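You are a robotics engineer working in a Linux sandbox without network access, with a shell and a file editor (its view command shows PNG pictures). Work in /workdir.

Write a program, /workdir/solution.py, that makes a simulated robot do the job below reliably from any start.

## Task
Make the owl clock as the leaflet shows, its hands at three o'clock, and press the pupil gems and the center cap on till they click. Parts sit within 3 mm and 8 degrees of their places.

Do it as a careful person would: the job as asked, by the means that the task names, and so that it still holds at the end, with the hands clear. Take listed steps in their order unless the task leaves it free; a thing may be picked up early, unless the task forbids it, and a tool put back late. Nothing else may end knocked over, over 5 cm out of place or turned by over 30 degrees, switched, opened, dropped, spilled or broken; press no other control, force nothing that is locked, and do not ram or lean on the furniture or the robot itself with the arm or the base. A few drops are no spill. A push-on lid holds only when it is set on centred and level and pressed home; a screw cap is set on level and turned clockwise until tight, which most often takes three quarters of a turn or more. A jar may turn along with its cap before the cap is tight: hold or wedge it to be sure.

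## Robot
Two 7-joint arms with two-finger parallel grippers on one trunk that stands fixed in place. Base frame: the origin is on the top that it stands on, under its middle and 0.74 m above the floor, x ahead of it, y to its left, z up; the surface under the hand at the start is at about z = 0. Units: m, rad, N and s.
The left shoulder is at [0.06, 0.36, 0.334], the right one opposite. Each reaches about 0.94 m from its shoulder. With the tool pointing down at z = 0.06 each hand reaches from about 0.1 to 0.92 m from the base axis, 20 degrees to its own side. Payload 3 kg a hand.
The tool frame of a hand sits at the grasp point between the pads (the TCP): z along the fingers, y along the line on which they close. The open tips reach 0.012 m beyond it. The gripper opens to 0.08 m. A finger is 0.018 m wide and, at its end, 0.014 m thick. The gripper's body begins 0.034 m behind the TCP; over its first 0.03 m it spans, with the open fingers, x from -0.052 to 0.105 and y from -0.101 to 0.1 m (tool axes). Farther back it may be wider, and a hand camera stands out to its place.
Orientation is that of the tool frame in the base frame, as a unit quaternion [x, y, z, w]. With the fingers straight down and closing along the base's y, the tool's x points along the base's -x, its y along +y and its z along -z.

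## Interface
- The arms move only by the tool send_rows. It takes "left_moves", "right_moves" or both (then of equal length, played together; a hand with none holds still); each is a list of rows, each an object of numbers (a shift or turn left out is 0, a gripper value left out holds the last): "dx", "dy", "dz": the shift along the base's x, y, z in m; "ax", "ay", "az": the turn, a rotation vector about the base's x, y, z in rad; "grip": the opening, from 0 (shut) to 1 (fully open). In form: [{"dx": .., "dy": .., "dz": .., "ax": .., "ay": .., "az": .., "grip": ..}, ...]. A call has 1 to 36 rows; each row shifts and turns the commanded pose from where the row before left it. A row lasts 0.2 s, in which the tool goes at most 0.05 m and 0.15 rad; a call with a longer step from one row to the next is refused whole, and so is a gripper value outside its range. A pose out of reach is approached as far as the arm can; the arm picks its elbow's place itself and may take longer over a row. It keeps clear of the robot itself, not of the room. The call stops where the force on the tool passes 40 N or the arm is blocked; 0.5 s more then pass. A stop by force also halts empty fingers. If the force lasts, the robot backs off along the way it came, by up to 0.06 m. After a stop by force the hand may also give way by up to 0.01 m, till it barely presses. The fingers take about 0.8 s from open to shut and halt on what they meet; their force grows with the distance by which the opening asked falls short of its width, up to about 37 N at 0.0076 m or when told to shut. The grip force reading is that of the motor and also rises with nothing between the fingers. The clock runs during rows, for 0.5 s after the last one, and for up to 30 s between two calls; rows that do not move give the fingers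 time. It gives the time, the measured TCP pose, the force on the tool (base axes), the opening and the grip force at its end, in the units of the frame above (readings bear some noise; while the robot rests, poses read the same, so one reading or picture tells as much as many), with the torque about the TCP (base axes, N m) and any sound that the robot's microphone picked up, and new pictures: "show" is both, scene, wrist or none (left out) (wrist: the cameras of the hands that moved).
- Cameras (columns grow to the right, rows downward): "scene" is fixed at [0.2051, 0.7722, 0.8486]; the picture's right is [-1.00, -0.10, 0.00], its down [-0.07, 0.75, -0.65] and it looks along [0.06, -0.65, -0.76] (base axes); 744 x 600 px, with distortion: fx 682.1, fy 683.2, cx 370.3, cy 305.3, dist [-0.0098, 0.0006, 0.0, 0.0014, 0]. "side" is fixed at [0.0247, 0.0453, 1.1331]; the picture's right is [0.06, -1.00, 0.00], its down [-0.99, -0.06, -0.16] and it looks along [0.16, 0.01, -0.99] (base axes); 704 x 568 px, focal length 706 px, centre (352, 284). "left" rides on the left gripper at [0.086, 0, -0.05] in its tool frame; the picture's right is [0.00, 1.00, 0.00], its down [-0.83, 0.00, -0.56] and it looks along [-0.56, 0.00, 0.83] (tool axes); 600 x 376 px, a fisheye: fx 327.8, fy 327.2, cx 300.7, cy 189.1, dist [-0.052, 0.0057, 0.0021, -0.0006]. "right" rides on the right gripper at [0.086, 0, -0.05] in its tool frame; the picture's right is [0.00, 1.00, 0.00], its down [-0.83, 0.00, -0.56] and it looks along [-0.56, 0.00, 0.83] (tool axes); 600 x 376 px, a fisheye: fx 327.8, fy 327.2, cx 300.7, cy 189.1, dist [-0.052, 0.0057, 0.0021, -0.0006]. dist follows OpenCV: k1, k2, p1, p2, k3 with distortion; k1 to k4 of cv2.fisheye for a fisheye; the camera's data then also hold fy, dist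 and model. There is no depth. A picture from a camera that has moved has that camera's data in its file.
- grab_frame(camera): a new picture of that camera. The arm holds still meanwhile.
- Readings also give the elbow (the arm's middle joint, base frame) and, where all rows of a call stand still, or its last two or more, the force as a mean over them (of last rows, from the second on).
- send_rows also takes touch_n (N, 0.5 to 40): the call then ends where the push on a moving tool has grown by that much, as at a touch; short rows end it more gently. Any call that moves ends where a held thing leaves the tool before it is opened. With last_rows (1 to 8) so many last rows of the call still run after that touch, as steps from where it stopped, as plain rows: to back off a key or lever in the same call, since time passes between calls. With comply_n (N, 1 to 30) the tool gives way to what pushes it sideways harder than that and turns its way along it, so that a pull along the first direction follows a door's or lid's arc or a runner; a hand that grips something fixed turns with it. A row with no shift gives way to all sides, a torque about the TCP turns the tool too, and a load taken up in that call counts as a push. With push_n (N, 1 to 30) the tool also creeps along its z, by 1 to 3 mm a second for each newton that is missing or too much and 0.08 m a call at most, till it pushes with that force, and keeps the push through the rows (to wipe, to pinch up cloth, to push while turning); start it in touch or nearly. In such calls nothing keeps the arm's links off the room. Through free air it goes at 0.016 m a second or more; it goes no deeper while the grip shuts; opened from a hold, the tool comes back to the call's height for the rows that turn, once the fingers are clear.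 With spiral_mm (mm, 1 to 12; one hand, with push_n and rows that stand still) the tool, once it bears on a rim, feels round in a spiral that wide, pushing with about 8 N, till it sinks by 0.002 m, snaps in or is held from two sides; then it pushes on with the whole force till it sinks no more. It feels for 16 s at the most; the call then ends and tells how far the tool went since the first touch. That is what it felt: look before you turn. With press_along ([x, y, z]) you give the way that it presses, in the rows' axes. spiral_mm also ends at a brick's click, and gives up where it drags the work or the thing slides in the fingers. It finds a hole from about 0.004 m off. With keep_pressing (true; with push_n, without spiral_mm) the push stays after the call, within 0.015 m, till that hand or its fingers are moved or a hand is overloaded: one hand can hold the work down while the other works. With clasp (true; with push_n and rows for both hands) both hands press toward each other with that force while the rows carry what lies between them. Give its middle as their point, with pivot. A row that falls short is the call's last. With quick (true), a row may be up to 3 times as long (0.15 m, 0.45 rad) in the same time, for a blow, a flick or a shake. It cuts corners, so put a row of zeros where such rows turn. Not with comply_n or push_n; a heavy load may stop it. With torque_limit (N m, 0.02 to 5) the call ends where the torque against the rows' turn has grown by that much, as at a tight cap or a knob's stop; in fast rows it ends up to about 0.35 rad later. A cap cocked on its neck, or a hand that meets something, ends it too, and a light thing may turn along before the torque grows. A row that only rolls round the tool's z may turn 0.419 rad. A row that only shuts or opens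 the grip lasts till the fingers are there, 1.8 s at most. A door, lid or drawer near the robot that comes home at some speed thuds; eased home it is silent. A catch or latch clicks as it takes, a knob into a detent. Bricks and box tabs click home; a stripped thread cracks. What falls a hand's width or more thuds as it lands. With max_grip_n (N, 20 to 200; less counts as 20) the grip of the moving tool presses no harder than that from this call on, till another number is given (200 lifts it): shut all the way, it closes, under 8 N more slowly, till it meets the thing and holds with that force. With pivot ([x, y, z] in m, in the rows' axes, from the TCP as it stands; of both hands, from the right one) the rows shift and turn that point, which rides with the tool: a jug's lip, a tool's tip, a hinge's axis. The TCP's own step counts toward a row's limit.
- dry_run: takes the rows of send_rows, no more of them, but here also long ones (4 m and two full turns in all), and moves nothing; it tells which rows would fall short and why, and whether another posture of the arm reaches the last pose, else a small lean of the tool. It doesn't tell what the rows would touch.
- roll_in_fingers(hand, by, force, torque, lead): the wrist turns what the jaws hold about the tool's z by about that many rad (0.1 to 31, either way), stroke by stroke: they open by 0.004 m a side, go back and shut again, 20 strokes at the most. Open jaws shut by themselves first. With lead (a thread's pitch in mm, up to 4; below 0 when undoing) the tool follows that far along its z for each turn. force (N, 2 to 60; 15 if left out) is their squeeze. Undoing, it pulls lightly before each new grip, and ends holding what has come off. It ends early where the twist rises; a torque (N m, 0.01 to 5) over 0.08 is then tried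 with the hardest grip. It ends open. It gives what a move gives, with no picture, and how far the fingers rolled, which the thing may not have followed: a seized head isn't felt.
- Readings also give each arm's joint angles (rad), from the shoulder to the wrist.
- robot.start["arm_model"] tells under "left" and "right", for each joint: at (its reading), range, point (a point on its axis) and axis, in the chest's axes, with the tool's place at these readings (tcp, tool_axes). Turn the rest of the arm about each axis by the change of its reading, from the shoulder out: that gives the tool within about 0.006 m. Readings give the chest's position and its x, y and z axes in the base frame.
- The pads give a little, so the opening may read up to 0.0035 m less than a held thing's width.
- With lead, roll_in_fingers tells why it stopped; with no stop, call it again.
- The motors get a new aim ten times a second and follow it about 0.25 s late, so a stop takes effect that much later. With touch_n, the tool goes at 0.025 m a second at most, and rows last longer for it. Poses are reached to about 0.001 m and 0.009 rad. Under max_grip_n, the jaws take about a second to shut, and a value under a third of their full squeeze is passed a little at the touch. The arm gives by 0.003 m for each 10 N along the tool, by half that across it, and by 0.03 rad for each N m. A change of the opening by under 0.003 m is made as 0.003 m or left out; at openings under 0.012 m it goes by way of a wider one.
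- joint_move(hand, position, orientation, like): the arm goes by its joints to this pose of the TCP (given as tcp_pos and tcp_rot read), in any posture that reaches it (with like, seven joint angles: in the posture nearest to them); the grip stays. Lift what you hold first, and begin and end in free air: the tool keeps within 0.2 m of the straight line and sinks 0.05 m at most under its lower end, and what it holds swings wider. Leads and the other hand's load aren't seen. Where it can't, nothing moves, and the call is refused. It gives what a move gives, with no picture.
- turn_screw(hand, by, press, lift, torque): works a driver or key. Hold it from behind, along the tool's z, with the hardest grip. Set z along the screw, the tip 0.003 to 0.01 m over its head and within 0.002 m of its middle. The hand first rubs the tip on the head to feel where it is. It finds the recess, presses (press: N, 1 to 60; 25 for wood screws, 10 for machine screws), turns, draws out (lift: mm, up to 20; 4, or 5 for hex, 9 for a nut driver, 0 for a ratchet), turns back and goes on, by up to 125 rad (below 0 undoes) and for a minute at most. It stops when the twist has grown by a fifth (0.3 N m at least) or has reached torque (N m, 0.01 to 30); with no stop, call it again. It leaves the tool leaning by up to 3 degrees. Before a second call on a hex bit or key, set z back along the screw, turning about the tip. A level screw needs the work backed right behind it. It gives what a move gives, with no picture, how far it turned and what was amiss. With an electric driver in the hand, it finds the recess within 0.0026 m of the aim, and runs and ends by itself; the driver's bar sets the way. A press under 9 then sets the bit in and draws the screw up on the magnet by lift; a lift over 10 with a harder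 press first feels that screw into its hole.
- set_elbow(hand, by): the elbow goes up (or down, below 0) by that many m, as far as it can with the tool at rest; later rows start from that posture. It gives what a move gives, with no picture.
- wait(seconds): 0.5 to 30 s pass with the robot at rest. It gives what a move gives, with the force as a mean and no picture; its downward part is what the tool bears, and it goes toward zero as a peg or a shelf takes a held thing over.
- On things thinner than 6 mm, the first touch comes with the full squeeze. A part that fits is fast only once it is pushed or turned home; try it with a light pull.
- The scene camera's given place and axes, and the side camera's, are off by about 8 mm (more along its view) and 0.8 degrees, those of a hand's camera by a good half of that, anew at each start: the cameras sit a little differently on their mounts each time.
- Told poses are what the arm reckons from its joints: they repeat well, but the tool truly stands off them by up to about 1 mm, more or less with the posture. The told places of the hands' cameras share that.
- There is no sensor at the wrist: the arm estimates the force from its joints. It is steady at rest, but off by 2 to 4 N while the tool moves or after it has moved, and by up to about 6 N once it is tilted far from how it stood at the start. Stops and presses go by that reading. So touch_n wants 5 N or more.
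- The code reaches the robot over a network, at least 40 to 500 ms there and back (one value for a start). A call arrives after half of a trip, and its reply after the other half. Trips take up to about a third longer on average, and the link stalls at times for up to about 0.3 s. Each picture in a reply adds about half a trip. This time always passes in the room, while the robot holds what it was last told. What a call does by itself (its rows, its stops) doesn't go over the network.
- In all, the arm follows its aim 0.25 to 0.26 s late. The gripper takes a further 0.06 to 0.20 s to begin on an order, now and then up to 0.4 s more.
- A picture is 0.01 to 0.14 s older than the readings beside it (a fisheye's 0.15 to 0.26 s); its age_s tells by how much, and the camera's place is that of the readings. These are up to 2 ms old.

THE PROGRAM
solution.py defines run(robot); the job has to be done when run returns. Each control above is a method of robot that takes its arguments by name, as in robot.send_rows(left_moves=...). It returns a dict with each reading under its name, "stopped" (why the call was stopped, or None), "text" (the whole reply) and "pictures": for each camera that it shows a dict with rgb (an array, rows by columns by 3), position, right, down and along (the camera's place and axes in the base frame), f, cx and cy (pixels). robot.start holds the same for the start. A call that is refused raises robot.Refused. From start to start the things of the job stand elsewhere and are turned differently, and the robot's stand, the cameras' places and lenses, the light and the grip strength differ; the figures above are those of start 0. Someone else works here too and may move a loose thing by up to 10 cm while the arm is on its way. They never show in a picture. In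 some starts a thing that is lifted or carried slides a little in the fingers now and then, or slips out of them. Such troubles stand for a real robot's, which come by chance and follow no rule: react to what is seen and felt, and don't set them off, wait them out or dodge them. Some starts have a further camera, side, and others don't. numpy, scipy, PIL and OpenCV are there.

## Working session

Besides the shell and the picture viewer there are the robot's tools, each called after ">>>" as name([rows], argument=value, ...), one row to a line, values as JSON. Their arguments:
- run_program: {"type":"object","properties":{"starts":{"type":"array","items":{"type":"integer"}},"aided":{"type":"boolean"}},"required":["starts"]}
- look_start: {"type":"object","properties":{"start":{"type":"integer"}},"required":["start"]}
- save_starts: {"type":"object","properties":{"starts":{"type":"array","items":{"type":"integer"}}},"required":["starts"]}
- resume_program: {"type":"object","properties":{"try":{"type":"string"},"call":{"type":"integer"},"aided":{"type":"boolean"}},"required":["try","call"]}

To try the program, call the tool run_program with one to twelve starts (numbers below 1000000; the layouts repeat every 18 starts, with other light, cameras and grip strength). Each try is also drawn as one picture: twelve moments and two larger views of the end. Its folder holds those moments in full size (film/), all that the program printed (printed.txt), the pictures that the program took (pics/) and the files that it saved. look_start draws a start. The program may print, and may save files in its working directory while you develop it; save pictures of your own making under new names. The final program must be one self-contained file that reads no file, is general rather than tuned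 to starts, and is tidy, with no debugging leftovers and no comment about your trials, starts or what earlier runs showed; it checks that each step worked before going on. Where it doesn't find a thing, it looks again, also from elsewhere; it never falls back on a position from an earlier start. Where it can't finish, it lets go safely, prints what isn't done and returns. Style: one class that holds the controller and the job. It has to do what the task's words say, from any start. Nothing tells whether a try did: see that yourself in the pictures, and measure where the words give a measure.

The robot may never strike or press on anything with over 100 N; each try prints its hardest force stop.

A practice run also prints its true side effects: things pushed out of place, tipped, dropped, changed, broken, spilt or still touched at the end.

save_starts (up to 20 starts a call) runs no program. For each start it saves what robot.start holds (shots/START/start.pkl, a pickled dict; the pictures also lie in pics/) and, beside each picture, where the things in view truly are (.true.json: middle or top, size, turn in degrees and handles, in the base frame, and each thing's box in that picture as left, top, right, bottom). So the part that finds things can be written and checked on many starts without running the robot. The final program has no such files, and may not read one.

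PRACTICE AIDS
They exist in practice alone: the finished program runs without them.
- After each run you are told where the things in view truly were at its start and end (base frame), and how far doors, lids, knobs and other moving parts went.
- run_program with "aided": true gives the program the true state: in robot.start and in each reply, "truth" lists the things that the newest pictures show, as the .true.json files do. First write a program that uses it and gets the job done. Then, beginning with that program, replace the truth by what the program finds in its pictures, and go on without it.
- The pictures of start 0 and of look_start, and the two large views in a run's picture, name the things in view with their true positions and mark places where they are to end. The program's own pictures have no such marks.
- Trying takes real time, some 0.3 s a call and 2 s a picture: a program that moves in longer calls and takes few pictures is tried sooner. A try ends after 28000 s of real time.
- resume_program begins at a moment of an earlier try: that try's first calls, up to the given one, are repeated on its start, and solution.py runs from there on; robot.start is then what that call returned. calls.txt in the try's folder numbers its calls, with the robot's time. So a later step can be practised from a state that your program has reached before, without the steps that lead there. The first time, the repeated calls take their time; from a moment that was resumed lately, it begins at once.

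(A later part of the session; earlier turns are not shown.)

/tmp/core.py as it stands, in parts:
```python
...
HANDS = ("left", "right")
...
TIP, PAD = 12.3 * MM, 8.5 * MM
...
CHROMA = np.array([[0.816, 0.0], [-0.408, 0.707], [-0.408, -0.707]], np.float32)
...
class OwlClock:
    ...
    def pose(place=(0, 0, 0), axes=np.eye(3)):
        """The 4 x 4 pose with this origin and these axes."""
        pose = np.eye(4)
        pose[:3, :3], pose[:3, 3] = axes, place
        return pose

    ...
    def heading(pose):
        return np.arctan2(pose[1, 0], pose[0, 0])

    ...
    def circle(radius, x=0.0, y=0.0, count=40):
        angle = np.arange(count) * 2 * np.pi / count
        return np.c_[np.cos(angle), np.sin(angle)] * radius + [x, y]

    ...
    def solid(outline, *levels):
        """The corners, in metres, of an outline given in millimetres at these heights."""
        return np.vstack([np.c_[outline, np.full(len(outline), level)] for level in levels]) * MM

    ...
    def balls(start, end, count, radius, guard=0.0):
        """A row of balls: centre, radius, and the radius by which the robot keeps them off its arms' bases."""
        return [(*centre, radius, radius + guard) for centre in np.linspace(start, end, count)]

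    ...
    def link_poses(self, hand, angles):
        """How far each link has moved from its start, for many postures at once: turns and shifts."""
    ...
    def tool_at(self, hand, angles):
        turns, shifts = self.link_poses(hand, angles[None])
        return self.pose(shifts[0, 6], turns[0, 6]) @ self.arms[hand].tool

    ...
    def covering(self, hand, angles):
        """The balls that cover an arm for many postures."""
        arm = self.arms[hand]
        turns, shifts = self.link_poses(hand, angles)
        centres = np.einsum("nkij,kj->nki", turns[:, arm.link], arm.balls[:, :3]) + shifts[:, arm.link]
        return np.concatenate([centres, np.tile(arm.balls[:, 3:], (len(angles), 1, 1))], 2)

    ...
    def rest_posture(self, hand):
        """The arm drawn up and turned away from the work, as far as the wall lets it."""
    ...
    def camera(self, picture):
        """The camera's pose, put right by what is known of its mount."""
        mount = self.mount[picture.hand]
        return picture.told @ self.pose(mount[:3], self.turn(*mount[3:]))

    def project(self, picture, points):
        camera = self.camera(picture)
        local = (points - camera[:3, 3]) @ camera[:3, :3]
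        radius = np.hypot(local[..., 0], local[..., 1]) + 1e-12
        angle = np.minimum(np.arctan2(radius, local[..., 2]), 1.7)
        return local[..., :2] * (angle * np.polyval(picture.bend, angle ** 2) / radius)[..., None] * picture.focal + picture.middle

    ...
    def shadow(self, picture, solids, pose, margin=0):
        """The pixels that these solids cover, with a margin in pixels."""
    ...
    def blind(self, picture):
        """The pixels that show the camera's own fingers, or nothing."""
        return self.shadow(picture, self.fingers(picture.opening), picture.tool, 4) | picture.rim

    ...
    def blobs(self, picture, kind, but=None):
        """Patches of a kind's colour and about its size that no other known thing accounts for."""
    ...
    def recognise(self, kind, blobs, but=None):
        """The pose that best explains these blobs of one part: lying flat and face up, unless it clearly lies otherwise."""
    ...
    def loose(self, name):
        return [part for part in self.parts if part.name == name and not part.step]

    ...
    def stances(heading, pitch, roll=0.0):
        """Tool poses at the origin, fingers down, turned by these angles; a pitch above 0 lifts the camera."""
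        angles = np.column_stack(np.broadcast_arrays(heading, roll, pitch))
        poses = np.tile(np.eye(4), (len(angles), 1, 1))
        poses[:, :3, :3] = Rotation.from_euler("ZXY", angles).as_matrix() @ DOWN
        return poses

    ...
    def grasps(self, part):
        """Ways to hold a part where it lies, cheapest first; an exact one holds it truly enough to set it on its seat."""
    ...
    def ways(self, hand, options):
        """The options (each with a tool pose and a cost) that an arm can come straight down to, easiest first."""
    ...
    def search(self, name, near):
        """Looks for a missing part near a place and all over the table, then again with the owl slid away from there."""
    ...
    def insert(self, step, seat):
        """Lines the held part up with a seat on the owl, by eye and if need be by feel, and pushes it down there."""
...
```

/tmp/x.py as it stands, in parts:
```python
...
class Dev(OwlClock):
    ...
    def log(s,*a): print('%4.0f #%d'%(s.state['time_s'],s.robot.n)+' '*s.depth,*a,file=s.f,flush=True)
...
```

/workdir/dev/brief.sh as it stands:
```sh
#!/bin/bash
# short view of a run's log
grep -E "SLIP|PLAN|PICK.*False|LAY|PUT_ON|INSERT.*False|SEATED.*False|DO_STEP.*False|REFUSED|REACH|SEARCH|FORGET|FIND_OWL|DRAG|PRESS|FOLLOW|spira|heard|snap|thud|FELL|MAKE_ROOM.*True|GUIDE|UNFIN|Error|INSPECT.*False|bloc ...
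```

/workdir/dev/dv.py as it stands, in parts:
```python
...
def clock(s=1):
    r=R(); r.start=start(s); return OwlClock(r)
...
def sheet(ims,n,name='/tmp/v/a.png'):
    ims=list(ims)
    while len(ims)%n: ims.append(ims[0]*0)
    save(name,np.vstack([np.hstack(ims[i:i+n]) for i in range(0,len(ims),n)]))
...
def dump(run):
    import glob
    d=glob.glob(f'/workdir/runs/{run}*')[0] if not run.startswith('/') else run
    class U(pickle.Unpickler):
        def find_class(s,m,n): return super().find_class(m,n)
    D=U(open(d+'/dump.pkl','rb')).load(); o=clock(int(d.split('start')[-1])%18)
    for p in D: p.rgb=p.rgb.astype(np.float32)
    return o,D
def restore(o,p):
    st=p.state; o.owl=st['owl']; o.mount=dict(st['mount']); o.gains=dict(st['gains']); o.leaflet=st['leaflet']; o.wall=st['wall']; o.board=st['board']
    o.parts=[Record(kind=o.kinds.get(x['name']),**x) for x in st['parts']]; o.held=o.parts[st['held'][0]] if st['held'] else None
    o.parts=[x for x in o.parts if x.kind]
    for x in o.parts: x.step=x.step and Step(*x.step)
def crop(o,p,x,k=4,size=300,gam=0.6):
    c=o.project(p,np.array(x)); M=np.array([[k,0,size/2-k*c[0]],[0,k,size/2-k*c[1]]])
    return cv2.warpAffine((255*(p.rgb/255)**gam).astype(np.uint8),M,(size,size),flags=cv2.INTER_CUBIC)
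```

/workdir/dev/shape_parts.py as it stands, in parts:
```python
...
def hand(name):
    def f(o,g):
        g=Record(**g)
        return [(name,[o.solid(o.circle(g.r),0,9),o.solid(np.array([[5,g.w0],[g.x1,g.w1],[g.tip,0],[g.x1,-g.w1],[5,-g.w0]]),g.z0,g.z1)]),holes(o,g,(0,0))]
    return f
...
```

```bash
cd /workdir; grep -n "SURVEY" -A1 runs/026_start113/log.txt | cut -c1-700; dev/brief.sh runs/026_start113 140 | grep -v "PUT_ON\|FELL" | tail -n +8 | head -24; cat > /tmp/t.py <<'E'
import sys; sys.path.insert(0,'/workdir/dev')
from dv import *
o,D=dump('026_start113')
ims=[]; x=np.array([.362,-.114,.014])
for p in D:
    restore(o,p)
    if o.board is None or o.held: continue
    u=o.project(p,x); d=np.linalg.norm(o.camera(p)[:3,3]-x)
    if not(30<u[0]<570 and 30<u[1]<346) or o.blind(p)[int(u[1]),int(u[0])]: continue
    o.parts=[q for q in o.parts if q.name!='beak']
    B=o.blobs(p,o.kinds['beak']); near=[b for b in B if np.linalg.norm(b.place[:2]-x[:2])<.02]
    m=o.shadow(p,[o.solid(o.circle(3,0,0),0)],o.pose(x+[0.0,.008,.004]))>0
    rgb=np.median(p.rgb[m],0); ch=np.log(rgb*o.gains[p.hand]+6)@CHROMA
    print(p.n,p.hand[0],'%.2f'%d,len(B),[('%.2f'%o.recognise(o.kinds['beak'],[b]).support) for b in near],rgb.round(),o.gains[p.hand],'hue %.0f str %.2f'%(np.degrees(np.arctan2(ch[1],ch[0])),np.hypot(*ch)))
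    if len(ims)<10: ims.append(crop(o,p,x,3,200,1))
sheet(ims,5)
E
rm -f /tmp/v/a.png; python3 /tmp/t.py | tail -16
```

```text
31:  82 #43 SURVEY -> True
32-  82 #43 ['wing[433.6 333.5   8.9] h178 l0', 'foot[139.3 242.1   0.1] h49 l0', 'yellow eye[427.  -73.1   8.9] h22 l0', 'teal eye[422.5 254.8   8.9] h173 l0', 'hour hand[186.3 -47.5   9. ] h-168 l0', 'minute hand[ 161.9 -153.1    0.1] h129 l0', 'cap[ 360.5 -112.4    9.1] h-48 l0', 'gem[270.7 267.7   9. ] h-36 l0', 'gem[308.5 223.8   9. ] h-108 l0', 'foot[ 36.1 224.9   0.1] h36 l0', 'wing[ 377.  -236.8    9. ] h-67 l0'] [-0.1  0.3]
 456 #289 SEARCH beak -> None
 462 #291 REACH way(left tot1.4 g0.0 w0 at[-131. 120. 115.] z[0.6, 0.25, -0.76] yaw-158) -> False
 462 #291 REACH way(left tot1.4 g0.0 w0 at[-135. 140. 115.] z[0.64, -0.0, -0.76] yaw180) -> False
 462 #291 REACH way(right tot1.5 g0.0 w0 at[-137. 162. 150.] z[0.6, -0.25, -0.76] yaw158) -> False
 462 #291 REACH way(left tot1.6 g0.0 w0 at[-131. 160. 115.] z[0.6, -0.25, -0.76] yaw158) -> False
 462 #291 REACH way(left tot1.7 g0.0 w0 at[-108. 140. 115.] z[0.39, -0.0, -0.92] yaw180) -> False
 462 #291 REACH way(right tot1.8 g0.0 w0 at[-131. 120. 115.] z[0.6, 0.25, -0.76] yaw-158) -> False
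 462 #291 REACH way(right tot1.5 g0.0 w0 at[-135. 140. 115.] z[0.64, -0.0, -0.76] yaw180) -> False
 511 #301 FORGET beak[-82.7 141.6 0.2] h-105 l0 -> None
 511 #301 INSPECT beak[-82.7 141.6 0.2] h-105 l0 -> False
 537 #311 REACH way(left tot1.0 g0.0 w0 at[-140. 118. 185.] z[0.6, 0.25, -0.76] yaw-158) -> False
 537 #311 REACH way(left tot1.0 g0.0 w0 at[-145. 142. 185.] z[0.64, -0.0, -0.76] yaw180) -> False
 537 #311 REACH way(left tot1.1 g0.0 w0 at[-140. 165. 185.] z[0.6, -0.25, -0.76] yaw158) -> False
 537 #311 REACH way(right tot1.3 g0.0 w0 at[-145. 142. 185.] z[0.64, -0.0, -0.76] yaw180) -> False
 586 #329 SEARCH beak -> None
 615 #344 FORGET beak[ 358.7 -117.8 9. ] h-32 l0 -> None
 615 #344 INSPECT beak[ 358.7 -117.8 9. ] h-32 l0 -> False
 620 #347 SEARCH beak -> None
 645 #359 PLAN beak[ 362.6 -124.1 20.6] h-91 l114 TILTED -> way(left False tot0.8 g0.8 w24 at[ 362. -122. 24.] z[-0.02, -0.0, -1.0] yaw-82)
 658 #367 PICK beak[ 361.4 -123. 21.1] h-85 l113 TILTED -> False
 668 #374 PLAN beak[ 360.8 -116.4 17.2] h-49 l80 TILTED -> None
 677 #380 PLAN beak[ 360.6 -116.4 17.5] h-40 l83 TILTED -> None
 706 #395 FORGET beak[ 360.6 -116.4 17.5] h-40 l83 TILTED -> None
 706 #395 INSPECT beak[ 360.6 -116.4 17.5] h-40 l83 TILTED -> False
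85 l 0.19 1 ['0.37'] [191.  86.  37.] [0.88 1.03 1.12] hue 32 str 0.92
86 l 0.18 1 ['0.37'] [220. 100.  39.] [0.88 1.03 1.12] hue 34 str 0.99
87 l 0.18 1 ['0.38'] [199.  90.  34.] [0.88 1.03 1.12] hue 35 str 1.00
88 l 0.19 1 ['0.32'] [198.  90.  39.] [0.88 1.03 1.12] hue 32 str 0.91
89 l 0.18 1 ['0.95'] [224. 109.  54.] [0.88 1.03 1.12] hue 31 str 0.79
90 l 0.19 1 ['0.33'] [204. 105.  62.] [0.88 1.03 1.12] hue 28 str 0.63
91 l 0.19 0 [] [207. 106.  61.] [0.88 1.03 1.12] hue 28 str 0.66
92 l 0.27 0 [] [195.  95.  47.] [0.88 1.03 1.12] hue 31 str 0.78
93 l 0.34 0 [] [149.  71.  32.] [0.88 1.03 1.12] hue 33 str 0.84
95 l 0.28 1 ['0.48'] [208. 100.  48.] [0.88 1.03 1.12] hue 32 str 0.82
99 l 0.44 0 [] [180.  90.  48.] [0.88 1.03 1.12] hue 30 str 0.71
100 l 0.46 0 [] [183.  96.  51.] [0.88 1.03 1.12] hue 32 str 0.69
101 l 0.27 0 [] [185.  86.  36.] [0.88 1.03 1.12] hue 34 str 0.91
102 l 0.38 0 [] [162.  76.  34.] [0.88 1.03 1.12] hue 33 str 0.87
104 r 0.28 0 [] [183.  94.  56.] [0.9  1.08 1.04] hue 31 str 0.69
107 l 0.31 0 [] [203.  98.  40.] [0.88 1.03 1.12] hue 35 str 0.92
```

View /tmp/v/a.png

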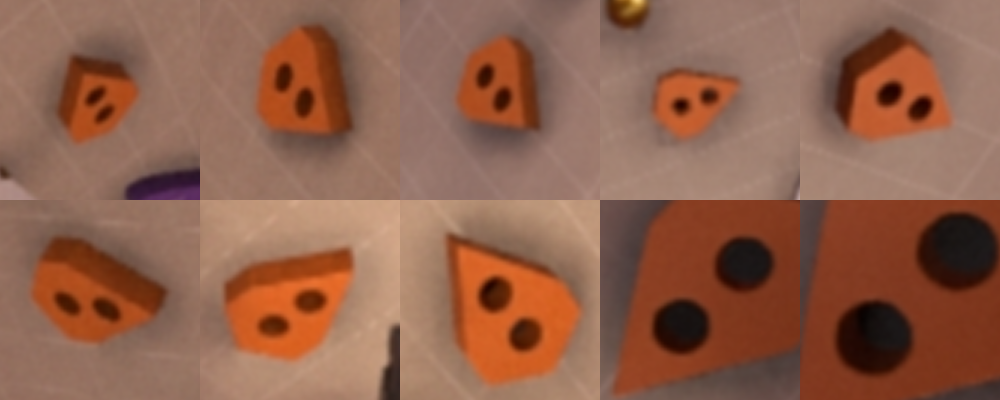

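```bash
cd /workdir && grep "RECOGNISE" runs/026_start113/log.txt | head -16 | awk '{print $2,$6}' | tr '\n' ' '; echo; grep "SURVEY" -A1 runs/026_start116/log.txt | tail -1 | cut -c1-600; dev/brief.sh runs/026_start116 130 | grep -v "PUT_ON.*True\|FELL\|snap\|spira" | head -50
```

```text
#23 s1.00 #23 s0.93 #23 s1.00 #23 s1.00 #23 s0.98 #23 s0.89 #23 s0.74 #23 s0.39 #23 s1.00 #23 s1.00 #23 s0.88 #43 s0.98 #48 s0.99 #51 s1.00 #88 s0.99 #91 s1.00 
 101 #62 ['foot[133.9 108.6   0.1] h12 l0', 'foot[206.6 272.2   9. ] h155 l0', 'teal eye[415.5 199.    8.9] h179 l0', 'hour hand[ 158.1 -183.     0.1] h150 l0', 'minute hand[ 158.1 -230.4    0.1] h-80 l0', 'cap[ 321.  -225.1    9. ] h-121 l0', 'gem[279.5 153.7   9. ] h28 l0', 'gem[295.4 115.5   8.9] h1 l0', 'wing[297.7 320.9  -0.2] h76 l0', 'wing[ 343.  -341.8    9. ] h-146 l0', 'beak[ 464.  -174.2    9. ] h-142 l0', 'yellow eye[ 400.  -195.9    8.9] h121 l0'] [-0.2  0.2]
 9 #6 FIND_OWL .. -> pic0
 39 #23 FIND_OWL .. -> pic5
 117 #70 PLAN wing[297.5 319.4 6.9] h77 l9 TILTED -> way(right False tot3.0 g1.5 w29 at[294. 305. 24.] z[0.02, -0.01, -1.0] yaw78)
 150 #96 LAY wing -> None
 158 #103 PLAN wing[318.2 236.5 8.4] h0 l0 -> way(right True tot0.6 g0.5 w33 at[326. 237. 23.] z[0.0, 0.0, -1.0] yaw0)
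 203 #142 PLAN wing[ 343.9 -339.9 8.6] h-146 l0 -> way(left True tot2.1 g1.9 w33 at[ 338. -344. 25.] z[-0.24, -0.17, -0.96] yaw34)
 241 #168 FOLLOW_HOLD pic40 -> True
 265 #188 PLAN foot[133. 107.7 -0.1] h12 l0 -> way(right True tot1.8 g0.0 w36 at[130. 107. 14.] z[0.0, 0.0, -1.0] yaw-168)
 321 #231 PLAN foot[205. 271.4 8.6] h155 l0 -> way(right False tot2.2 g2.0 w36 at[208. 270. 26.] z[-0.31, 0.15, -0.94] yaw155)
 350 #251 FOLLOW_HOLD pic58 -> True
 359 #260 LAY foot -> None
 368 #267 PLAN foot[329.9 204. 8.9] h-3 l0 -> way(right True tot0.1 g0.0 w36 at[327. 204. 23.] z[0.0, 0.0, -1.0] yaw177)
 411 #306 PLAN beak[ 464.7 -172.4 8.9] h-142 l0 -> way(right False tot1.7 g1.5 w24 at[ 463. -176. 23.] z[0.0, 0.0, -1.0] yaw7)
 434 #325 FOLLOW_HOLD pic75 -> True
 444 #334 LAY beak -> None
 452 #341 PLAN beak[330.3 199.7 8.6] h-14 l0 -> way(right True tot0.6 g0.5 w24 at[336. 198. 23.] z[0.0, 0.0, -1.0] yaw-14)
 468 #357 REPLY send_rows stopped in row 3 (right hand): the held thing left the tool; the commanded pose is now the 
 469 #357 PICK beak[330.5 199.8 8.1] h-14 l0 -> False
 472 #360 LAY beak -> None
 479 #366 PLAN beak[327.5 200.9 8.2] h-14 l0 -> way(right True tot0.6 g0.5 w24 at[333. 200. 23.] z[0.0, 0.0, -1.0] yaw-14)
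 526 #407 PLAN yellow eye[ 400.2 -194.9 8.8] h120 l0 -> way(right True tot0.6 g0.5 w52 at[ 400. -195. 23.] z[0.0, 0.0, -1.0] yaw30
 570 #446 PLAN teal eye[413.9 199.2 8.8] h156 l0 -> way(right True tot0.6 g0.5 w52 at[414. 199. 23.] z[0.0, 0.0, -1.0] yaw44)
 586 #462 REPLY send_rows stopped in row 1 (right hand): the held thing left the tool; the commanded pose is now the 
 586 #462 PICK teal eye[414. 199.3 8.9] h156 l0 -> False
 590 #465 LAY teal eye -> None
 598 #472 PLAN teal eye[413.3 197.8 8.7] h-167 l0 -> way(right True tot0.6 g0.5 w52 at[413. 198. 23.] z[0.0, 0.0, -1.0] yaw58)
 622 #495 FOLLOW_HOLD pic114 -> True
 647 #514 PLAN gem[294.1 116.1 8.5] h15 l0 -> way(right False tot1.6 g1.5 w18 at[295. 123. 23.] z[0.0, 0.0, -1.0] yaw82)
 653 #519 PICK gem[294.1 116.1 8.5] h15 l0 -> False
 668 #529 PLAN gem[294.1 115.9 8.7] h109 l0 -> way(right False tot1.7 g1.5 w18 at[297. 122. 23.] z[0.0, 0.0, -1.0] yaw-116)
 702 #554 LAY gem -> None
 710 #561 PLAN gem[339.2 143.1 8.6] h-179 l0 -> way(right True tot0.6 g0.5 w18 at[339. 143. 23.] z[0.0, 0.0, -1.0] yaw69)
 754 #601 PLAN gem[278.1 154. 8.6] h-157 l0 -> way(right True tot0.6 g0.5 w18 at[278. 154. 23.] z[0.0, 0.0, -1.0] yaw90)
 803 #644 PLAN hour hand[ 162.9 -179.9 7.5] h160 l17 TILTED -> way(left False tot0.5 g0.2 w17 at[ 160. -178. 21.] z[0.16, -0.15, -
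 845 #673 LAY hour hand -> None
 853 #680 PLAN hour hand[ 330.3 -124.4 9.1] h-68 l0 -> way(left True tot0.1 g0.0 w17 at[ 330. -124. 23.] z[0.0, 0.0, -1.0] yaw-46)
 900 #723 PLAN minute hand[ 161.6 -228.5 5.5] h-75 l39 TILTED -> way(left False tot4.3 g2.0 w17 at[ 161. -229. 22.] z[-0.64, 0.03,
 904 #725 REFUSED joint_move it found no way there; nothing moved 
 905 #727 REFUSED joint_move it found no way there; nothing moved 
 906 #729 REFUSED joint_move it found no way there; nothing moved 
 932 #754 LAY minute hand -> None
 940 #762 PLAN minute hand[328.7 181.4 8.7] h-19 l0 -> way(right True tot0.6 g0.5 w17 at[329. 181. 23.] z[0.0, 0.0, -1.0] yaw48)
 996 #808 PLAN cap[ 320.4 -224.4 8.7] h-70 l0 -> way(left True tot0.6 g0.5 w16 at[ 320. -224. 23.] z[0.0, 0.0, -1.0] yaw-70)
1025 #832 FOLLOW_HOLD pic186 -> True
1025 #832 INSERT cap -> False
1025 #832 PUT_ON cap -> False
1036 #841 LAY cap -> None
1044 #848 PLAN cap[ 329.6 -108.7 8.7] h132 l0 -> way(left True tot0.5 g0.5 w16 at[ 330. -109. 23.] z[0.0, 0.0, -1.0] yaw-70)
1085 #887 SEATED teal eye[353.6 -17.1 33.9] h-2 l0 -> False
1085 #887 SEATED gem[353.6 -17.1 42.9] h-2 l0 -> False
```

```bash
cd /workdir && dev/brief.sh runs/026_start114 150 | grep -A100 "PUT_ON hour" | head -14; grep -n -B6 -A3 "40 N" runs/026_start117/log.txt | cut -c1-150
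```

```text
 740 #560 PUT_ON hour hand -> True
 759 #576 GUIDE .. -> None
 774 #587 PLAN minute hand[ 96.8 -239.2 -0.2] h-153 l0 -> way(left False tot5.6 g3.0 w18 at[ 97. -238. 17.] z[-0.11, -0.33, -0.94] yaw-108)
 782 #590 FELL left [1.136, 0.497, 0.342, 2.244, -0.044, 0.108, -0.429] [-1.129, -0.567, 0.735, 2.602, -0.051, 1.136, -1.529] room 27 time_s: 781.5 / 
 782 #590 PICK minute hand[ 96.8 -239.2 -0.2] h-153 l0 -> False
 797 #599 PLAN minute hand[ 96.7 -239.1 -0.4] h-153 l0 -> way(left False tot8.6 g3.0 w18 at[ 97. -238. 16.] z[-0.11, -0.33, -0.94] yaw-108)
 804 #602 FELL left [1.169, 0.49, 0.318, 2.244, 0.016, 0.113, -0.475] [-1.129, -0.567, 0.733, 2.602, -0.051, 1.136, -1.529] room 27 time_s: 803.9 / le
 804 #602 PICK minute hand[ 96.7 -239.1 -0.4] h-153 l0 -> False
 818 #611 PLAN minute hand[ 96.9 -239.1 -0.5] h-153 l0 -> way(left False tot11.6 g3.0 w18 at[ 97. -238. 16.] z[-0.11, -0.33, -0.94] yaw-108)
 824 #614 FELL left [1.168, 0.492, 0.319, 2.244, 0.021, 0.11, -0.478] [-1.129, -0.567, 0.733, 2.602, -0.051, 1.136, -1.529] room 27 time_s: 824.2 / le
 824 #614 PICK minute hand[ 96.9 -239.1 -0.5] h-153 l0 -> False
 838 #623 PLAN minute hand[ 96.8 -239.1 -0.2] h-153 l0 -> way(left False tot14.6 g3.0 w18 at[ 97. -238. 17.] z[-0.11, -0.33, -0.94] yaw-108)
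 844 #626 FELL left [1.082, 0.508, 0.382, 2.243, -0.145, 0.11, -0.356] [-1.127, -0.565, 0.733, 2.602, -0.051, 1.136, -1.527] room 27 time_s: 843.9 / l
 844 #626 PICK minute hand[ 96.8 -239.1 -0.2] h-153 l0 -> False
432- 900 #569   fit pick blue [127] s0.74 n98 [ 0.  -0.3  0.2] [0.  0.  0.3]
433- 903 #570   send l True touch=12 z39.0 [-0.1 -0.3 -0.1] [ 0.1 -0.1  0.2] F[-2.   0.1  2. ] w26.8
434- 904 #572   fit pick blue [127, 128] s0.72 n201 [-0.2 -0.   0.3] [-0.  -0.   0.3]
435- 907 #573   send l True touch=12 z14.5 [-0.2 -0.1  0.5] [-0.1 -0.1  0.2] F[-0.9  0.1  3.2] w26.8
436- 908 #575   fit pick blue [127, 128, 129] s0.69 n290 [-0.1  0.   0.5] [-0.  -0.   0.4]
437- 908 #575   fit pick blue [129] s0.63 n91 [-0.1  0.1 -0. ] [-0.2  0.1  0.1]
438: 908 #576   REPLY send_rows stopped in row 1 (left hand): the force on the tool passed its limit at 40 N (the readings 
439- 910 #576   send l False grip z15.1 [-0.2 -0.3  1.1] [-0.  -0.   0.1] F[0.2 1.6 6.1] w15.9
440- 911 #578   fit pick blue [130] s0.58 n52 [-0.2  1.1  0. ] [-0.1 -0.1  2.6]
441- 911 #578   fit pick blue [130] s0.58 n51 [-0.4  0.   0.3] [-0.  -0.4 -0.2]
```

```bash
cd /workdir && grep -h "PLAN minute\|PICK minute" runs/01[45]_start24/log.txt | cut -c1-160; grep "FELL left" runs/026_start114/log.txt | sed -n 2,3p | cut -c1-130; grep -n "SEATED wing\|seated purple\|PUT_ON wing\|FIND_OWL\|MAKE_ROOM" runs/026_start116/log.txt | cut -c1-140; grep -n "fit [a-z_]* owl" runs/026_start116/log.txt | awk -F'[][]' '{split($4,a," "); if (a[1]^2+a[2]^2>9) print}' | cut -c1-130 | tail -8
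```

```text
 787 #609  PLAN minute hand[  95.7 -239.8   -0.2] h-153 l0 -> way(left True tot4.7 g2.0 w18 at[  96. -239.   17.] z[-0.11, -0.33, -0.94] yaw-108)
 795 #612  PICK minute hand[  95.7 -239.8   -0.2] h-153 l0 -> False
 809 #621  PLAN minute hand[  95.9 -239.7    0.2] h-153 l0 -> way(right False tot5.6 g2.9 w18 at[  96. -235.   19.] z[0.06, -0.78, -0.62] yaw94)
 840 #641  PICK minute hand[  95.4 -240.1   -0.1] h-153 l0 -> True
 864 #659  PLAN minute hand[327.7 170.8   8.7] h135 l0 -> way(right True tot0.1 g0.0 w18 at[328. 171.  23.] z[-0.0, -0.0, -1.0] yaw112)
 882 #675  PICK minute hand[327.7 171.4   8.5] h135 l0 -> True
 894 #684  PLAN minute hand[312.1 144.4   8.5] h112 l0 -> way(right True tot0.6 g0.5 w18 at[312. 144.  23.] z[-0.0, 0.0, -1.0] yaw89)
 911 #700  PICK minute hand[312.2 144.8   8.6] h112 l0 -> True
 744 #599  PLAN minute hand[  95.8 -239.9   -0.5] h-153 l0 -> way(left False tot5.7 g3.0 w18 at[  96. -239.   16.] z[-0.11, -0.33, -0.94] yaw-108)
 750 #602  PICK minute hand[  95.8 -239.9   -0.5] h-153 l0 -> False
 763 #611  PLAN minute hand[  95.7 -239.8   -0.5] h-153 l0 -> way(left False tot8.7 g3.0 w18 at[  96. -239.   16.] z[-0.11, -0.33, -0.94] yaw-108)
 763 #611   PLAN minute hand[ 143.3 -212.3   -0.5] h-153 l0 -> way(left False tot3.5 g3.3 w18 at[ 144. -212.   17.] z[-0.43, -0.22, -0.88] yaw27)
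 763 #611   PLAN minute hand[ 123.2 -192.2   -0.5] h-153 l0 -> way(left True tot1.3 g1.2 w17 at[ 123. -192.   15.] z[-0.1, -0.11, -0.99] yaw-130)
 763 #611   PLAN minute hand[  95.7 -184.8   -0.5] h-153 l0 -> way(left True tot1.9 g0.0 w17 at[  96. -185.   14.] z[-0.0, 0.0, -1.0] yaw-130)
 763 #611   PLAN minute hand[  68.2 -192.2   -0.5] h-153 l0 -> way(left True tot2.4 g1.2 w17 at[  68. -192.   15.] z[0.01, -0.15, -0.99] yaw-85)
 763 #611   PLAN minute hand[  48.  -212.3   -0.5] h-153 l0 -> way(left True tot3.9 g1.2 w17 at[  48. -212.   15.] z[0.01, -0.15, -0.99] yaw-85)
 763 #611   PLAN minute hand[  40.7 -239.8   -0.5] h-153 l0 -> way(left False tot7.1 g3.4 w18 at[  42. -236.   17.] z[-0.24, -0.75, -0.62] yaw72)
 763 #611   PLAN minute hand[  48.  -267.3   -0.5] h-153 l0 -> None
 763 #611   PLAN minute hand[  68.2 -287.5   -0.5] h-153 l0 -> None
 763 #611   PLAN minute hand[  95.7 -294.8   -0.5] h-153 l0 -> None
 763 #611   PLAN minute hand[ 123.2 -287.5   -0.5] h-153 l0 -> None
 763 #611   PLAN minute hand[ 143.3 -267.3   -0.5] h-153 l0 -> None
 813 #627  PLAN minute hand[ 113.3 -209.5   -0.2] h-154 l0 -> way(left True tot2.6 g2.0 w17 at[ 114. -209.   17.] z[-0.23, -0.26, -0.94] yaw-131)
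 841 #646  PICK minute hand[ 113.8 -208.8   -0.3] h-154 l0 -> True
 782 #590   FELL left [1.136, 0.497, 0.342, 2.244, -0.044, 0.108, -0.429] [-1.129, -0.567, 0.735, 2.602, -0.051, 1.136, -1.529] ro
 804 #602   FELL left [1.169, 0.49, 0.318, 2.244, 0.016, 0.113, -0.475] [-1.129, -0.567, 0.733, 2.602, -0.051, 1.136, -1.529] room
2:   9 #6  FIND_OWL .. -> pic0
10:  39 #23   FIND_OWL .. -> pic5
86: 189 #133  PUT_ON wing -> True
88: 190 #135   fit seated purple [33] s0.69 n114 [-0.   0.  -0.3] [-0.7  0.1 -0.1]
89: 190 #135  SEATED wing[260.4  95.9  32.8] h-4 l0 -> True
120: 250 #178  PUT_ON wing -> True
122: 251 #180   fit seated purple [42] s0.86 n142 [-0.2 -0.  -0.3] [-0.2 -0.   0. ]
123: 251 #180  SEATED wing[255.5 -55.1  34.2] h0 l0 -> True
690:1085 #887   fit seated purple [198] s0.60 n88 [-0.4 -0.9  4.6] [ 1.2 -3.  -2.8]
691:1085 #887  SEATED wing[262.4  95.7  33.5] h-4 l0 -> False
693:1085 #887   fit seated purple [198] s0.86 n75 [0.1 0.1 0.2] [ 0.2  0.3 -0.2]
694:1085 #887  SEATED wing[256.9 -55.1  33.9] h-0 l0 -> True
708:1091 #890   fit seated purple [199] s0.83 n120 [-0.3 -0.1  4.2] [ 4.8 -4.  -2. ]
709:1091 #890  SEATED wing[262.5  96.1  33.6] h-4 l0 -> False
714:1104 #896   fit seated purple [200] s0.76 n116 [-0.9 -0.4  2.7] [ 2.  -2.5 -1.7]
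715:1104 #896  SEATED wing[261.4  96.2  33.2] h-4 l0 -> False
717:1109 #899   fit seated purple [201] s0.59 n89 [-0.2 -1.2  4.1] [ 1.8 -1.7 -4.4]
718:1109 #899  SEATED wing[261.4  96.2  33.5] h-4 l0 -> False
28:  76 #47   fit spot_owl owl [12] s0.88 n671 [ 2.1  3.2 -1.1] [-0.3 -0.1 -1.9]
32:  94 #56   fit f owl [12, 13, 14, 15] s0.87 n2761 [ 4.   3.3 -0.2] [-0.1 -0.  -0.2]
95: 203 #142   fit spot_owl owl [35] s0.30 n75 [-1.7  5.6 -1.1] [-0.  -0.1  2.8]
214: 411 #306   fit keep_track owl [70] s0.52 n136 [10.5 -4.4  4.5] [-0.  -0.1 -0.9]
215: 411 #306   fit spot_owl owl [70] s0.01 n5 [-2.4 -6.6  0.7] [ 0.  -0.   7.2]
294: 526 #407   fit spot_owl owl [93] s0.35 n92 [2.1 3.2 0.2] [0.  0.1 4. ]
599: 996 #808   fit keep_track owl [181] s0.52 n98 [ 5.8 -2.7  2.7] [ 0.  -0.1 -1.6]
600: 996 #808   fit spot_owl owl [181] s0.27 n66 [-1.4  4.8 -0.9] [0.  0.1 0.8]
```

```bash
cd /workdir && cat > /tmp/t.py <<'E'
import sys,re,glob; sys.path.insert(0,'/workdir/dev')
from dv import *
o=clock(15)
mast=np.array(o.balls((0, 0, 0.12), (-0.13, 0, 0.83), 60, 0.026))
seen=set()
for f in sorted(glob.glob('/workdir/runs/0*/log.txt')):
    L=open(f).read().split('\n')
    for i,l in enumerate(L):
        m=re.search(r'FELL (\w+) (\[.*?\]) (\[.*?\]) room (-?\d+)',l)
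        if not m: continue
        e=re.search(r'z\S+ \[(.*?)\] \[(.*?)\]',L[i+1]); 
        if not e: continue
        err=np.array(e[1].split(),float)
        if np.linalg.norm(err)<4 or (err[2]<0 and np.linalg.norm(err)<14): continue
        h=m[1]; q=np.array(eval(m[2])); idle=np.array(eval(m[3])); key=(h,tuple((q/.3).round()))
        if key in seen: continue
        seen.add(key)
        arm=o.arms[h]; T,S=o.link_poses(h,q[None]); wrist,elbow=arm.point[4],arm.point[3]
        fore=arm.axis[4]*np.sign(arm.axis[4]@(wrist-elbow)); out=[]
        for s in (1,-1):
            P=np.array([wrist+s*.08*arm.axis[5]-t*fore for t in np.linspace(0,.2,9)])@T[0,4].T+S[0,4]
            d=np.linalg.norm(P[:,None]-mast[:,:3],axis=2).min(1); out.append('%.0f@%d'%(1e3*(d.min()-.026-.035),d.argmin()))
        B=o.covering(h,q[None])[0]; dm=(np.linalg.norm(B[:,None,:3]-mast[:,:3],axis=2).min(1)-B[:,3]-.026)
        print(f[14:26],h[0],q.round(1),'err',err.round(),'room',m[4],'mast %.0f L%d'%(dm.min()*1e3,arm.link[dm.argmin()]),'beam',out,'tcp',(o.tool_at(h,q)[:3,3]*1e3).round())
print([ (h,o.arms[h].axis[5].round(2)) for h in HANDS])
E
python3 /tmp/t.py | sed 's/  */ /g'
```

```text
012_start6/l l [0.5 0.7 0.9 2.1 0.4 0.4 1.4] err [16. -1. -1.] room 26 mast 139 L6 beam ['188@0', '158@2'] tcp [ 115. -240. 114.]
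012_start6/l l [0.7 0.6 0.8 2.1 0.5 0.5 1.1] err [10. 5. 1.] room 36 mast 137 L6 beam ['181@0', '157@4'] tcp [ 108. -234. 116.]
012_start6/l l [ 1.1 0.4 0.3 2.2 -1.7 0.4 -1. ] err [4. 1. 1.] room 19 mast 83 L5 beam ['174@8', '113@0'] tcp [ 144. -236. 130.]
012_start6/l l [0.7 0.6 0.7 2.1 0.6 0.5 1.2] err [18. 2. -2.] room 30 mast 138 L6 beam ['175@0', '165@4'] tcp [ 116. -236. 113.]
012_start6/l l [0.6 0.6 0.8 2.1 0.6 0.4 1.1] err [19. -1. -2.] room 32 mast 141 L6 beam ['178@0', '163@3'] tcp [ 117. -239. 112.]
012_start6/l l [ 0.7 0.5 0.7 2.2 -1.7 0.6 -1.1] err [11. 6. 1.] room 47 mast 82 L5 beam ['204@2', '110@0'] tcp [ 169. -198. 106.]
012_start6/l l [0.7 0.6 0.7 2.1 0.8 0.5 1. ] err [14. 4. 2.] room 37 mast 134 L6 beam ['165@0', '172@4'] tcp [ 113. -234. 117.]
012_start8/l l [0.8 0.5 0.5 2. 0. 0.7 1.2] err [ 0. -3. 35.] room 37 mast 153 L5 beam ['252@2', '135@7'] tcp [ 156. -228. 114.]
012_start9/l r [1.2 0.5 0.2 2.2 0.5 0.3 1.7] err [ 0. -1. 36.] room 28 mast 93 L5 beam ['79@8', '153@0'] tcp [136. 204. 77.]
014_start24/ l [ 1.1 0.5 0.3 2.2 -0. 0.1 -0.4] err [-0. 0. 20.] room 27 mast 38 L5 beam ['159@0', '34@4'] tcp [ 96. -238. 95.]
014_start34/ l [0.9 1. 0.4 1.2 0.5 1.4 0.3] err [19. 7. 5.] room 44 mast 162 L2 beam ['312@8', '279@8'] tcp [ 185. -313. 129.]
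015_start24/ l [ 1.1 1. 0.1 0.9 -0.1 1.1 -0.9] err [ 0. -0. -31.] room 31 mast 135 L2 beam ['365@8', '249@8'] tcp [ 422. -340. 135.]
015_start24/ r [-0.3 -0.4 0.1 2.6 -0.2 1.1 -0.8] err [ -8. -25. 10.] room -13 mast 224 L2 beam ['364@8', '480@8'] tcp [ 406. -474. 272.]
015_start27/ r [1.1 0.5 0.4 2.2 0.3 0.3 1.8] err [ 1. -0. 36.] room 30 mast 86 L5 beam ['85@5', '170@0'] tcp [138. 204. 78.]
015_start44/ r [1. 0.7 0.3 1.9 0.2 0.6 1.5] err [ 0. -0. 28.] room 22 mast 146 L2 beam ['159@8', '267@5'] tcp [207. 270. 79.]
015_start46/ r [ 1.2 0.6 0.1 1.9 -0. 0.7 1.6] err [ 0. -0. 12.] room 21 mast 109 L2 beam ['112@8', '254@8'] tcp [229. 253. 96.]
017_start7/l r [ 0.7 1. 0.7 1.7 -0.6 0.8 -1.4] err [1. 1. 4.] room 66 mast 210 L5 beam ['198@6', '342@3'] tcp [237. 277. 29.]
017_start7/l l [ 0.6 1.1 1. 1.2 -0.9 1.2 -1.3] err [ 0. 0. -15.] room 29 mast 220 L0 beam ['401@8', '245@8'] tcp [ 327. -340. 149.]
018_start39/ l [ 0.6 1.2 1. 1.4 -0.7 1.1 1.6] err [-0. 0. 20.] room 30 mast 218 L0 beam ['376@6', '238@7'] tcp [ 239. -324. 70.]
021_start107 l [ 1.1 0.8 0.2 1.8 -0.6 0.6 -3.1] err [-0. -4. 9.] room 24 mast 128 L2 beam ['291@8', '131@8'] tcp [ 259. -269. 28.]
023_start105 r [ 1.2 0.5 0.5 2.3 0.5 0.1 -0.5] err [ 0. -0. 47.] room 30 mast 30 L5 beam ['22@6', '76@0'] tcp [ 40. 226. 99.]
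023_start105 r [ 1.1 0.5 0.5 2.3 0.4 0.1 -0.4] err [ 0. 0. 48.] room 30 mast 28 L5 beam ['19@5', '87@0'] tcp [ 40. 225. 98.]
025_start105 r [ 1.4 0.4 0.2 2.2 -0.2 0.4 0.2] err [-0. 0. 26.] room 23 mast 21 L5 beam ['-14@6', '139@3'] tcp [ 46. 221. 102.]
026_start114 l [ 1.2 0.5 0.3 2.2 0. 0.1 -0.5] err [-0. -0. 20.] room 27 mast 40 L5 beam ['156@0', '34@5'] tcp [ 97. -239. 97.]
026_start114 l [ 1.2 0.5 0.3 2.2 0.2 0.1 -0.6] err [ 0. -0. 19.] room 27 mast 44 L5 beam ['141@0', '32@6'] tcp [ 97. -239. 96.]
026_start115 l [ 1.5 0.5 -0.4 2.4 -0.6 0.3 1.8] err [ 0. -1. 4.] room 89 mast 114 L2 beam ['269@8', '120@8'] tcp [310. -98. 58.]
[('left', array([-0.28, 0.96, -0. ])), ('right', array([-0.5 , 0.87, 0. ]))]
```

View /workdir/start0/pics/000_side.png

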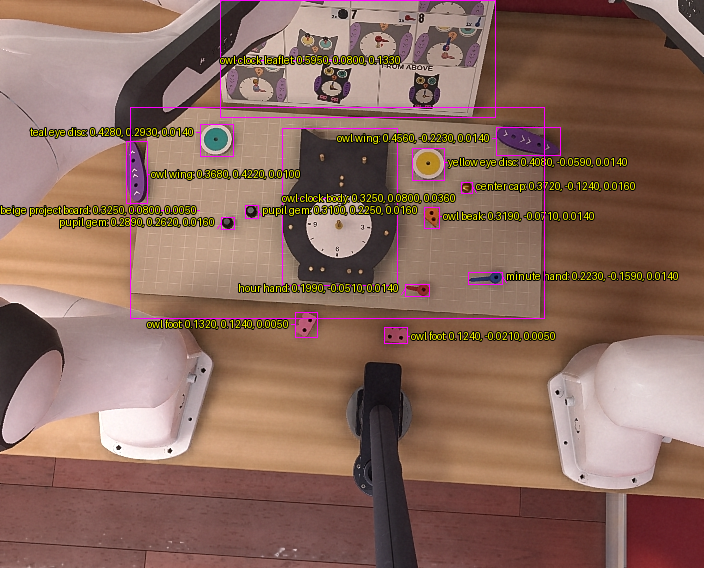

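```bash
cd /workdir && cat > /tmp/t.py <<'E'
import sys,time; sys.path.insert(0,'/workdir/dev')
from dv import *
o,D=dump('026_start114')
p=D[-20]; restore(o,p)
o.state=dict(o.state); 
for h in HANDS: o.state[h+'_joint angles']=o.rest_posture(h)
print(o.rest_posture('right'))
for hand,H in (('right',np.arange(60,132,6)),('left',np.arange(60,132,6)),('left',np.arange(228,300,6))):
  print('      ',' '.join('%4d'%h for h in H))
  for pitch in ((.5,.7,.8,.9,1.0) if H[0]<100 else (-.6,-.5,-.35,-.15)):
    P=o.stances(np.radians(H),pitch); P[:,:3,3]=[.0968,-.2392,.002]-P[:,:3,:3]@[-PAD*np.sign(pitch)*min(abs(pitch)/.8,1),0,TIP]
    best=np.full(len(H),99.)
    for rep in range(2):
        for w in o.ways(hand,[Record(pose=x,cost=0,k=k) for k,x in enumerate(P)]): best[w.k]=min(best[w.k],w.total)
    print(hand[0],'%4.1f'%pitch,' '.join('%4.1f'%b if b<99 else '   -' for b in best))
part=o.loose('minute hand')[0]; G=o.grasps(part)
print([(round(np.degrees(o.heading(g.pose@np.diag([-1,1,-1,1])))),round(g.cost,1)) for g in G if g.pose[2,2]>-.65 and g.pose[1,2]<-.5])
E
python3 /tmp/t.py; grep -A8 "PLAN minute hand\[ 143.3 -267.3" runs/015_start24/log.txt | tail -8 | cut -c1-150
```

```text
[-1.2  -0.6   0.8   2.6   0.    1.14 -1.57]
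         60   66   72   78   84   90   96  102  108  114  120  126
r  0.5    -    -    -    -    -    -    -    -    -    -    -    -
r  0.7    -    -    -    -    -    -    -    -    -    -    -    -
r  0.8    -    -    -  3.3  3.6    -    -    -    -    -    -    -
r  0.9  1.3  1.3  1.3  1.3  1.5  2.4  3.0    -    -    -    -    -
r  1.0  0.5  0.5  0.5  1.3  2.7    -    -    -    -    -    -    -
         60   66   72   78   84   90   96  102  108  114  120  126
l  0.5    -    -    -    -    -    -    -    -    -    -    -    -
l  0.7    -    -    -    -    -    -    -  3.7    -    -    -    -
l  0.8  2.7  2.9  3.3  3.4  3.7  3.9  3.3  3.0  3.5    -    -    -
l  0.9  1.7  1.8  2.0  2.7  3.4  5.0    -    -    -    -    -    -
l  1.0  4.3  2.3  1.1    -    -    -    -    -    -    -    -    -
        228  234  240  246  252  258  264  270  276  282  288  294
l -0.6  2.5  2.5  2.4  2.4  2.6  3.2    -  3.8  3.3  3.5    -    -
l -0.5  2.7  2.4  2.0  1.8  1.8  1.8  2.3  2.3  2.7    -    -    -
l -0.3    -    -    -  2.6  2.6  2.6  2.7    -    -    -    -    -
l -0.1    -    -    -    -    -    -    -    -    -    -    -    -
[(140, np.float64(2.3))]
 799 #617   send r True grip z115.1 [-0.1  0.1  0.1] [0.1 0.  0.1] F[ 1.1  1.5 -0.3] w0.0
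 801 #619   REPLY send_rows stopped in row 7 (right hand): the force on the tool changed by as much as was asked; the  
 803 #619   send r False touch=6 z23.6 [-0.   0.3  2.8] [-0.   0.1  0.1] F[-0.7  0.   2.5] w0.0
 806 #620   send r False push_=8 z21.1 [0. 0. 0.] [0. 0. 0.] F[-2.8 -2.5  3.8] w0.0
 808 #621  DRAG minute hand[ 123.2 -192.2   -0.5] h-153 l0 -> True
 813 #627   RECOGNISE -> fit s0.97 True
 813 #627  INSPECT minute hand[ 113.3 -209.5   -0.2] h-154 l0 -> True
 813 #627  PLAN minute hand[ 113.3 -209.5   -0.2] h-154 l0 -> way(left True tot2.6 g2.0 w17 at[ 114. -209.   17.] z[-0.23, -0.26, -0.94] yaw-131)
```

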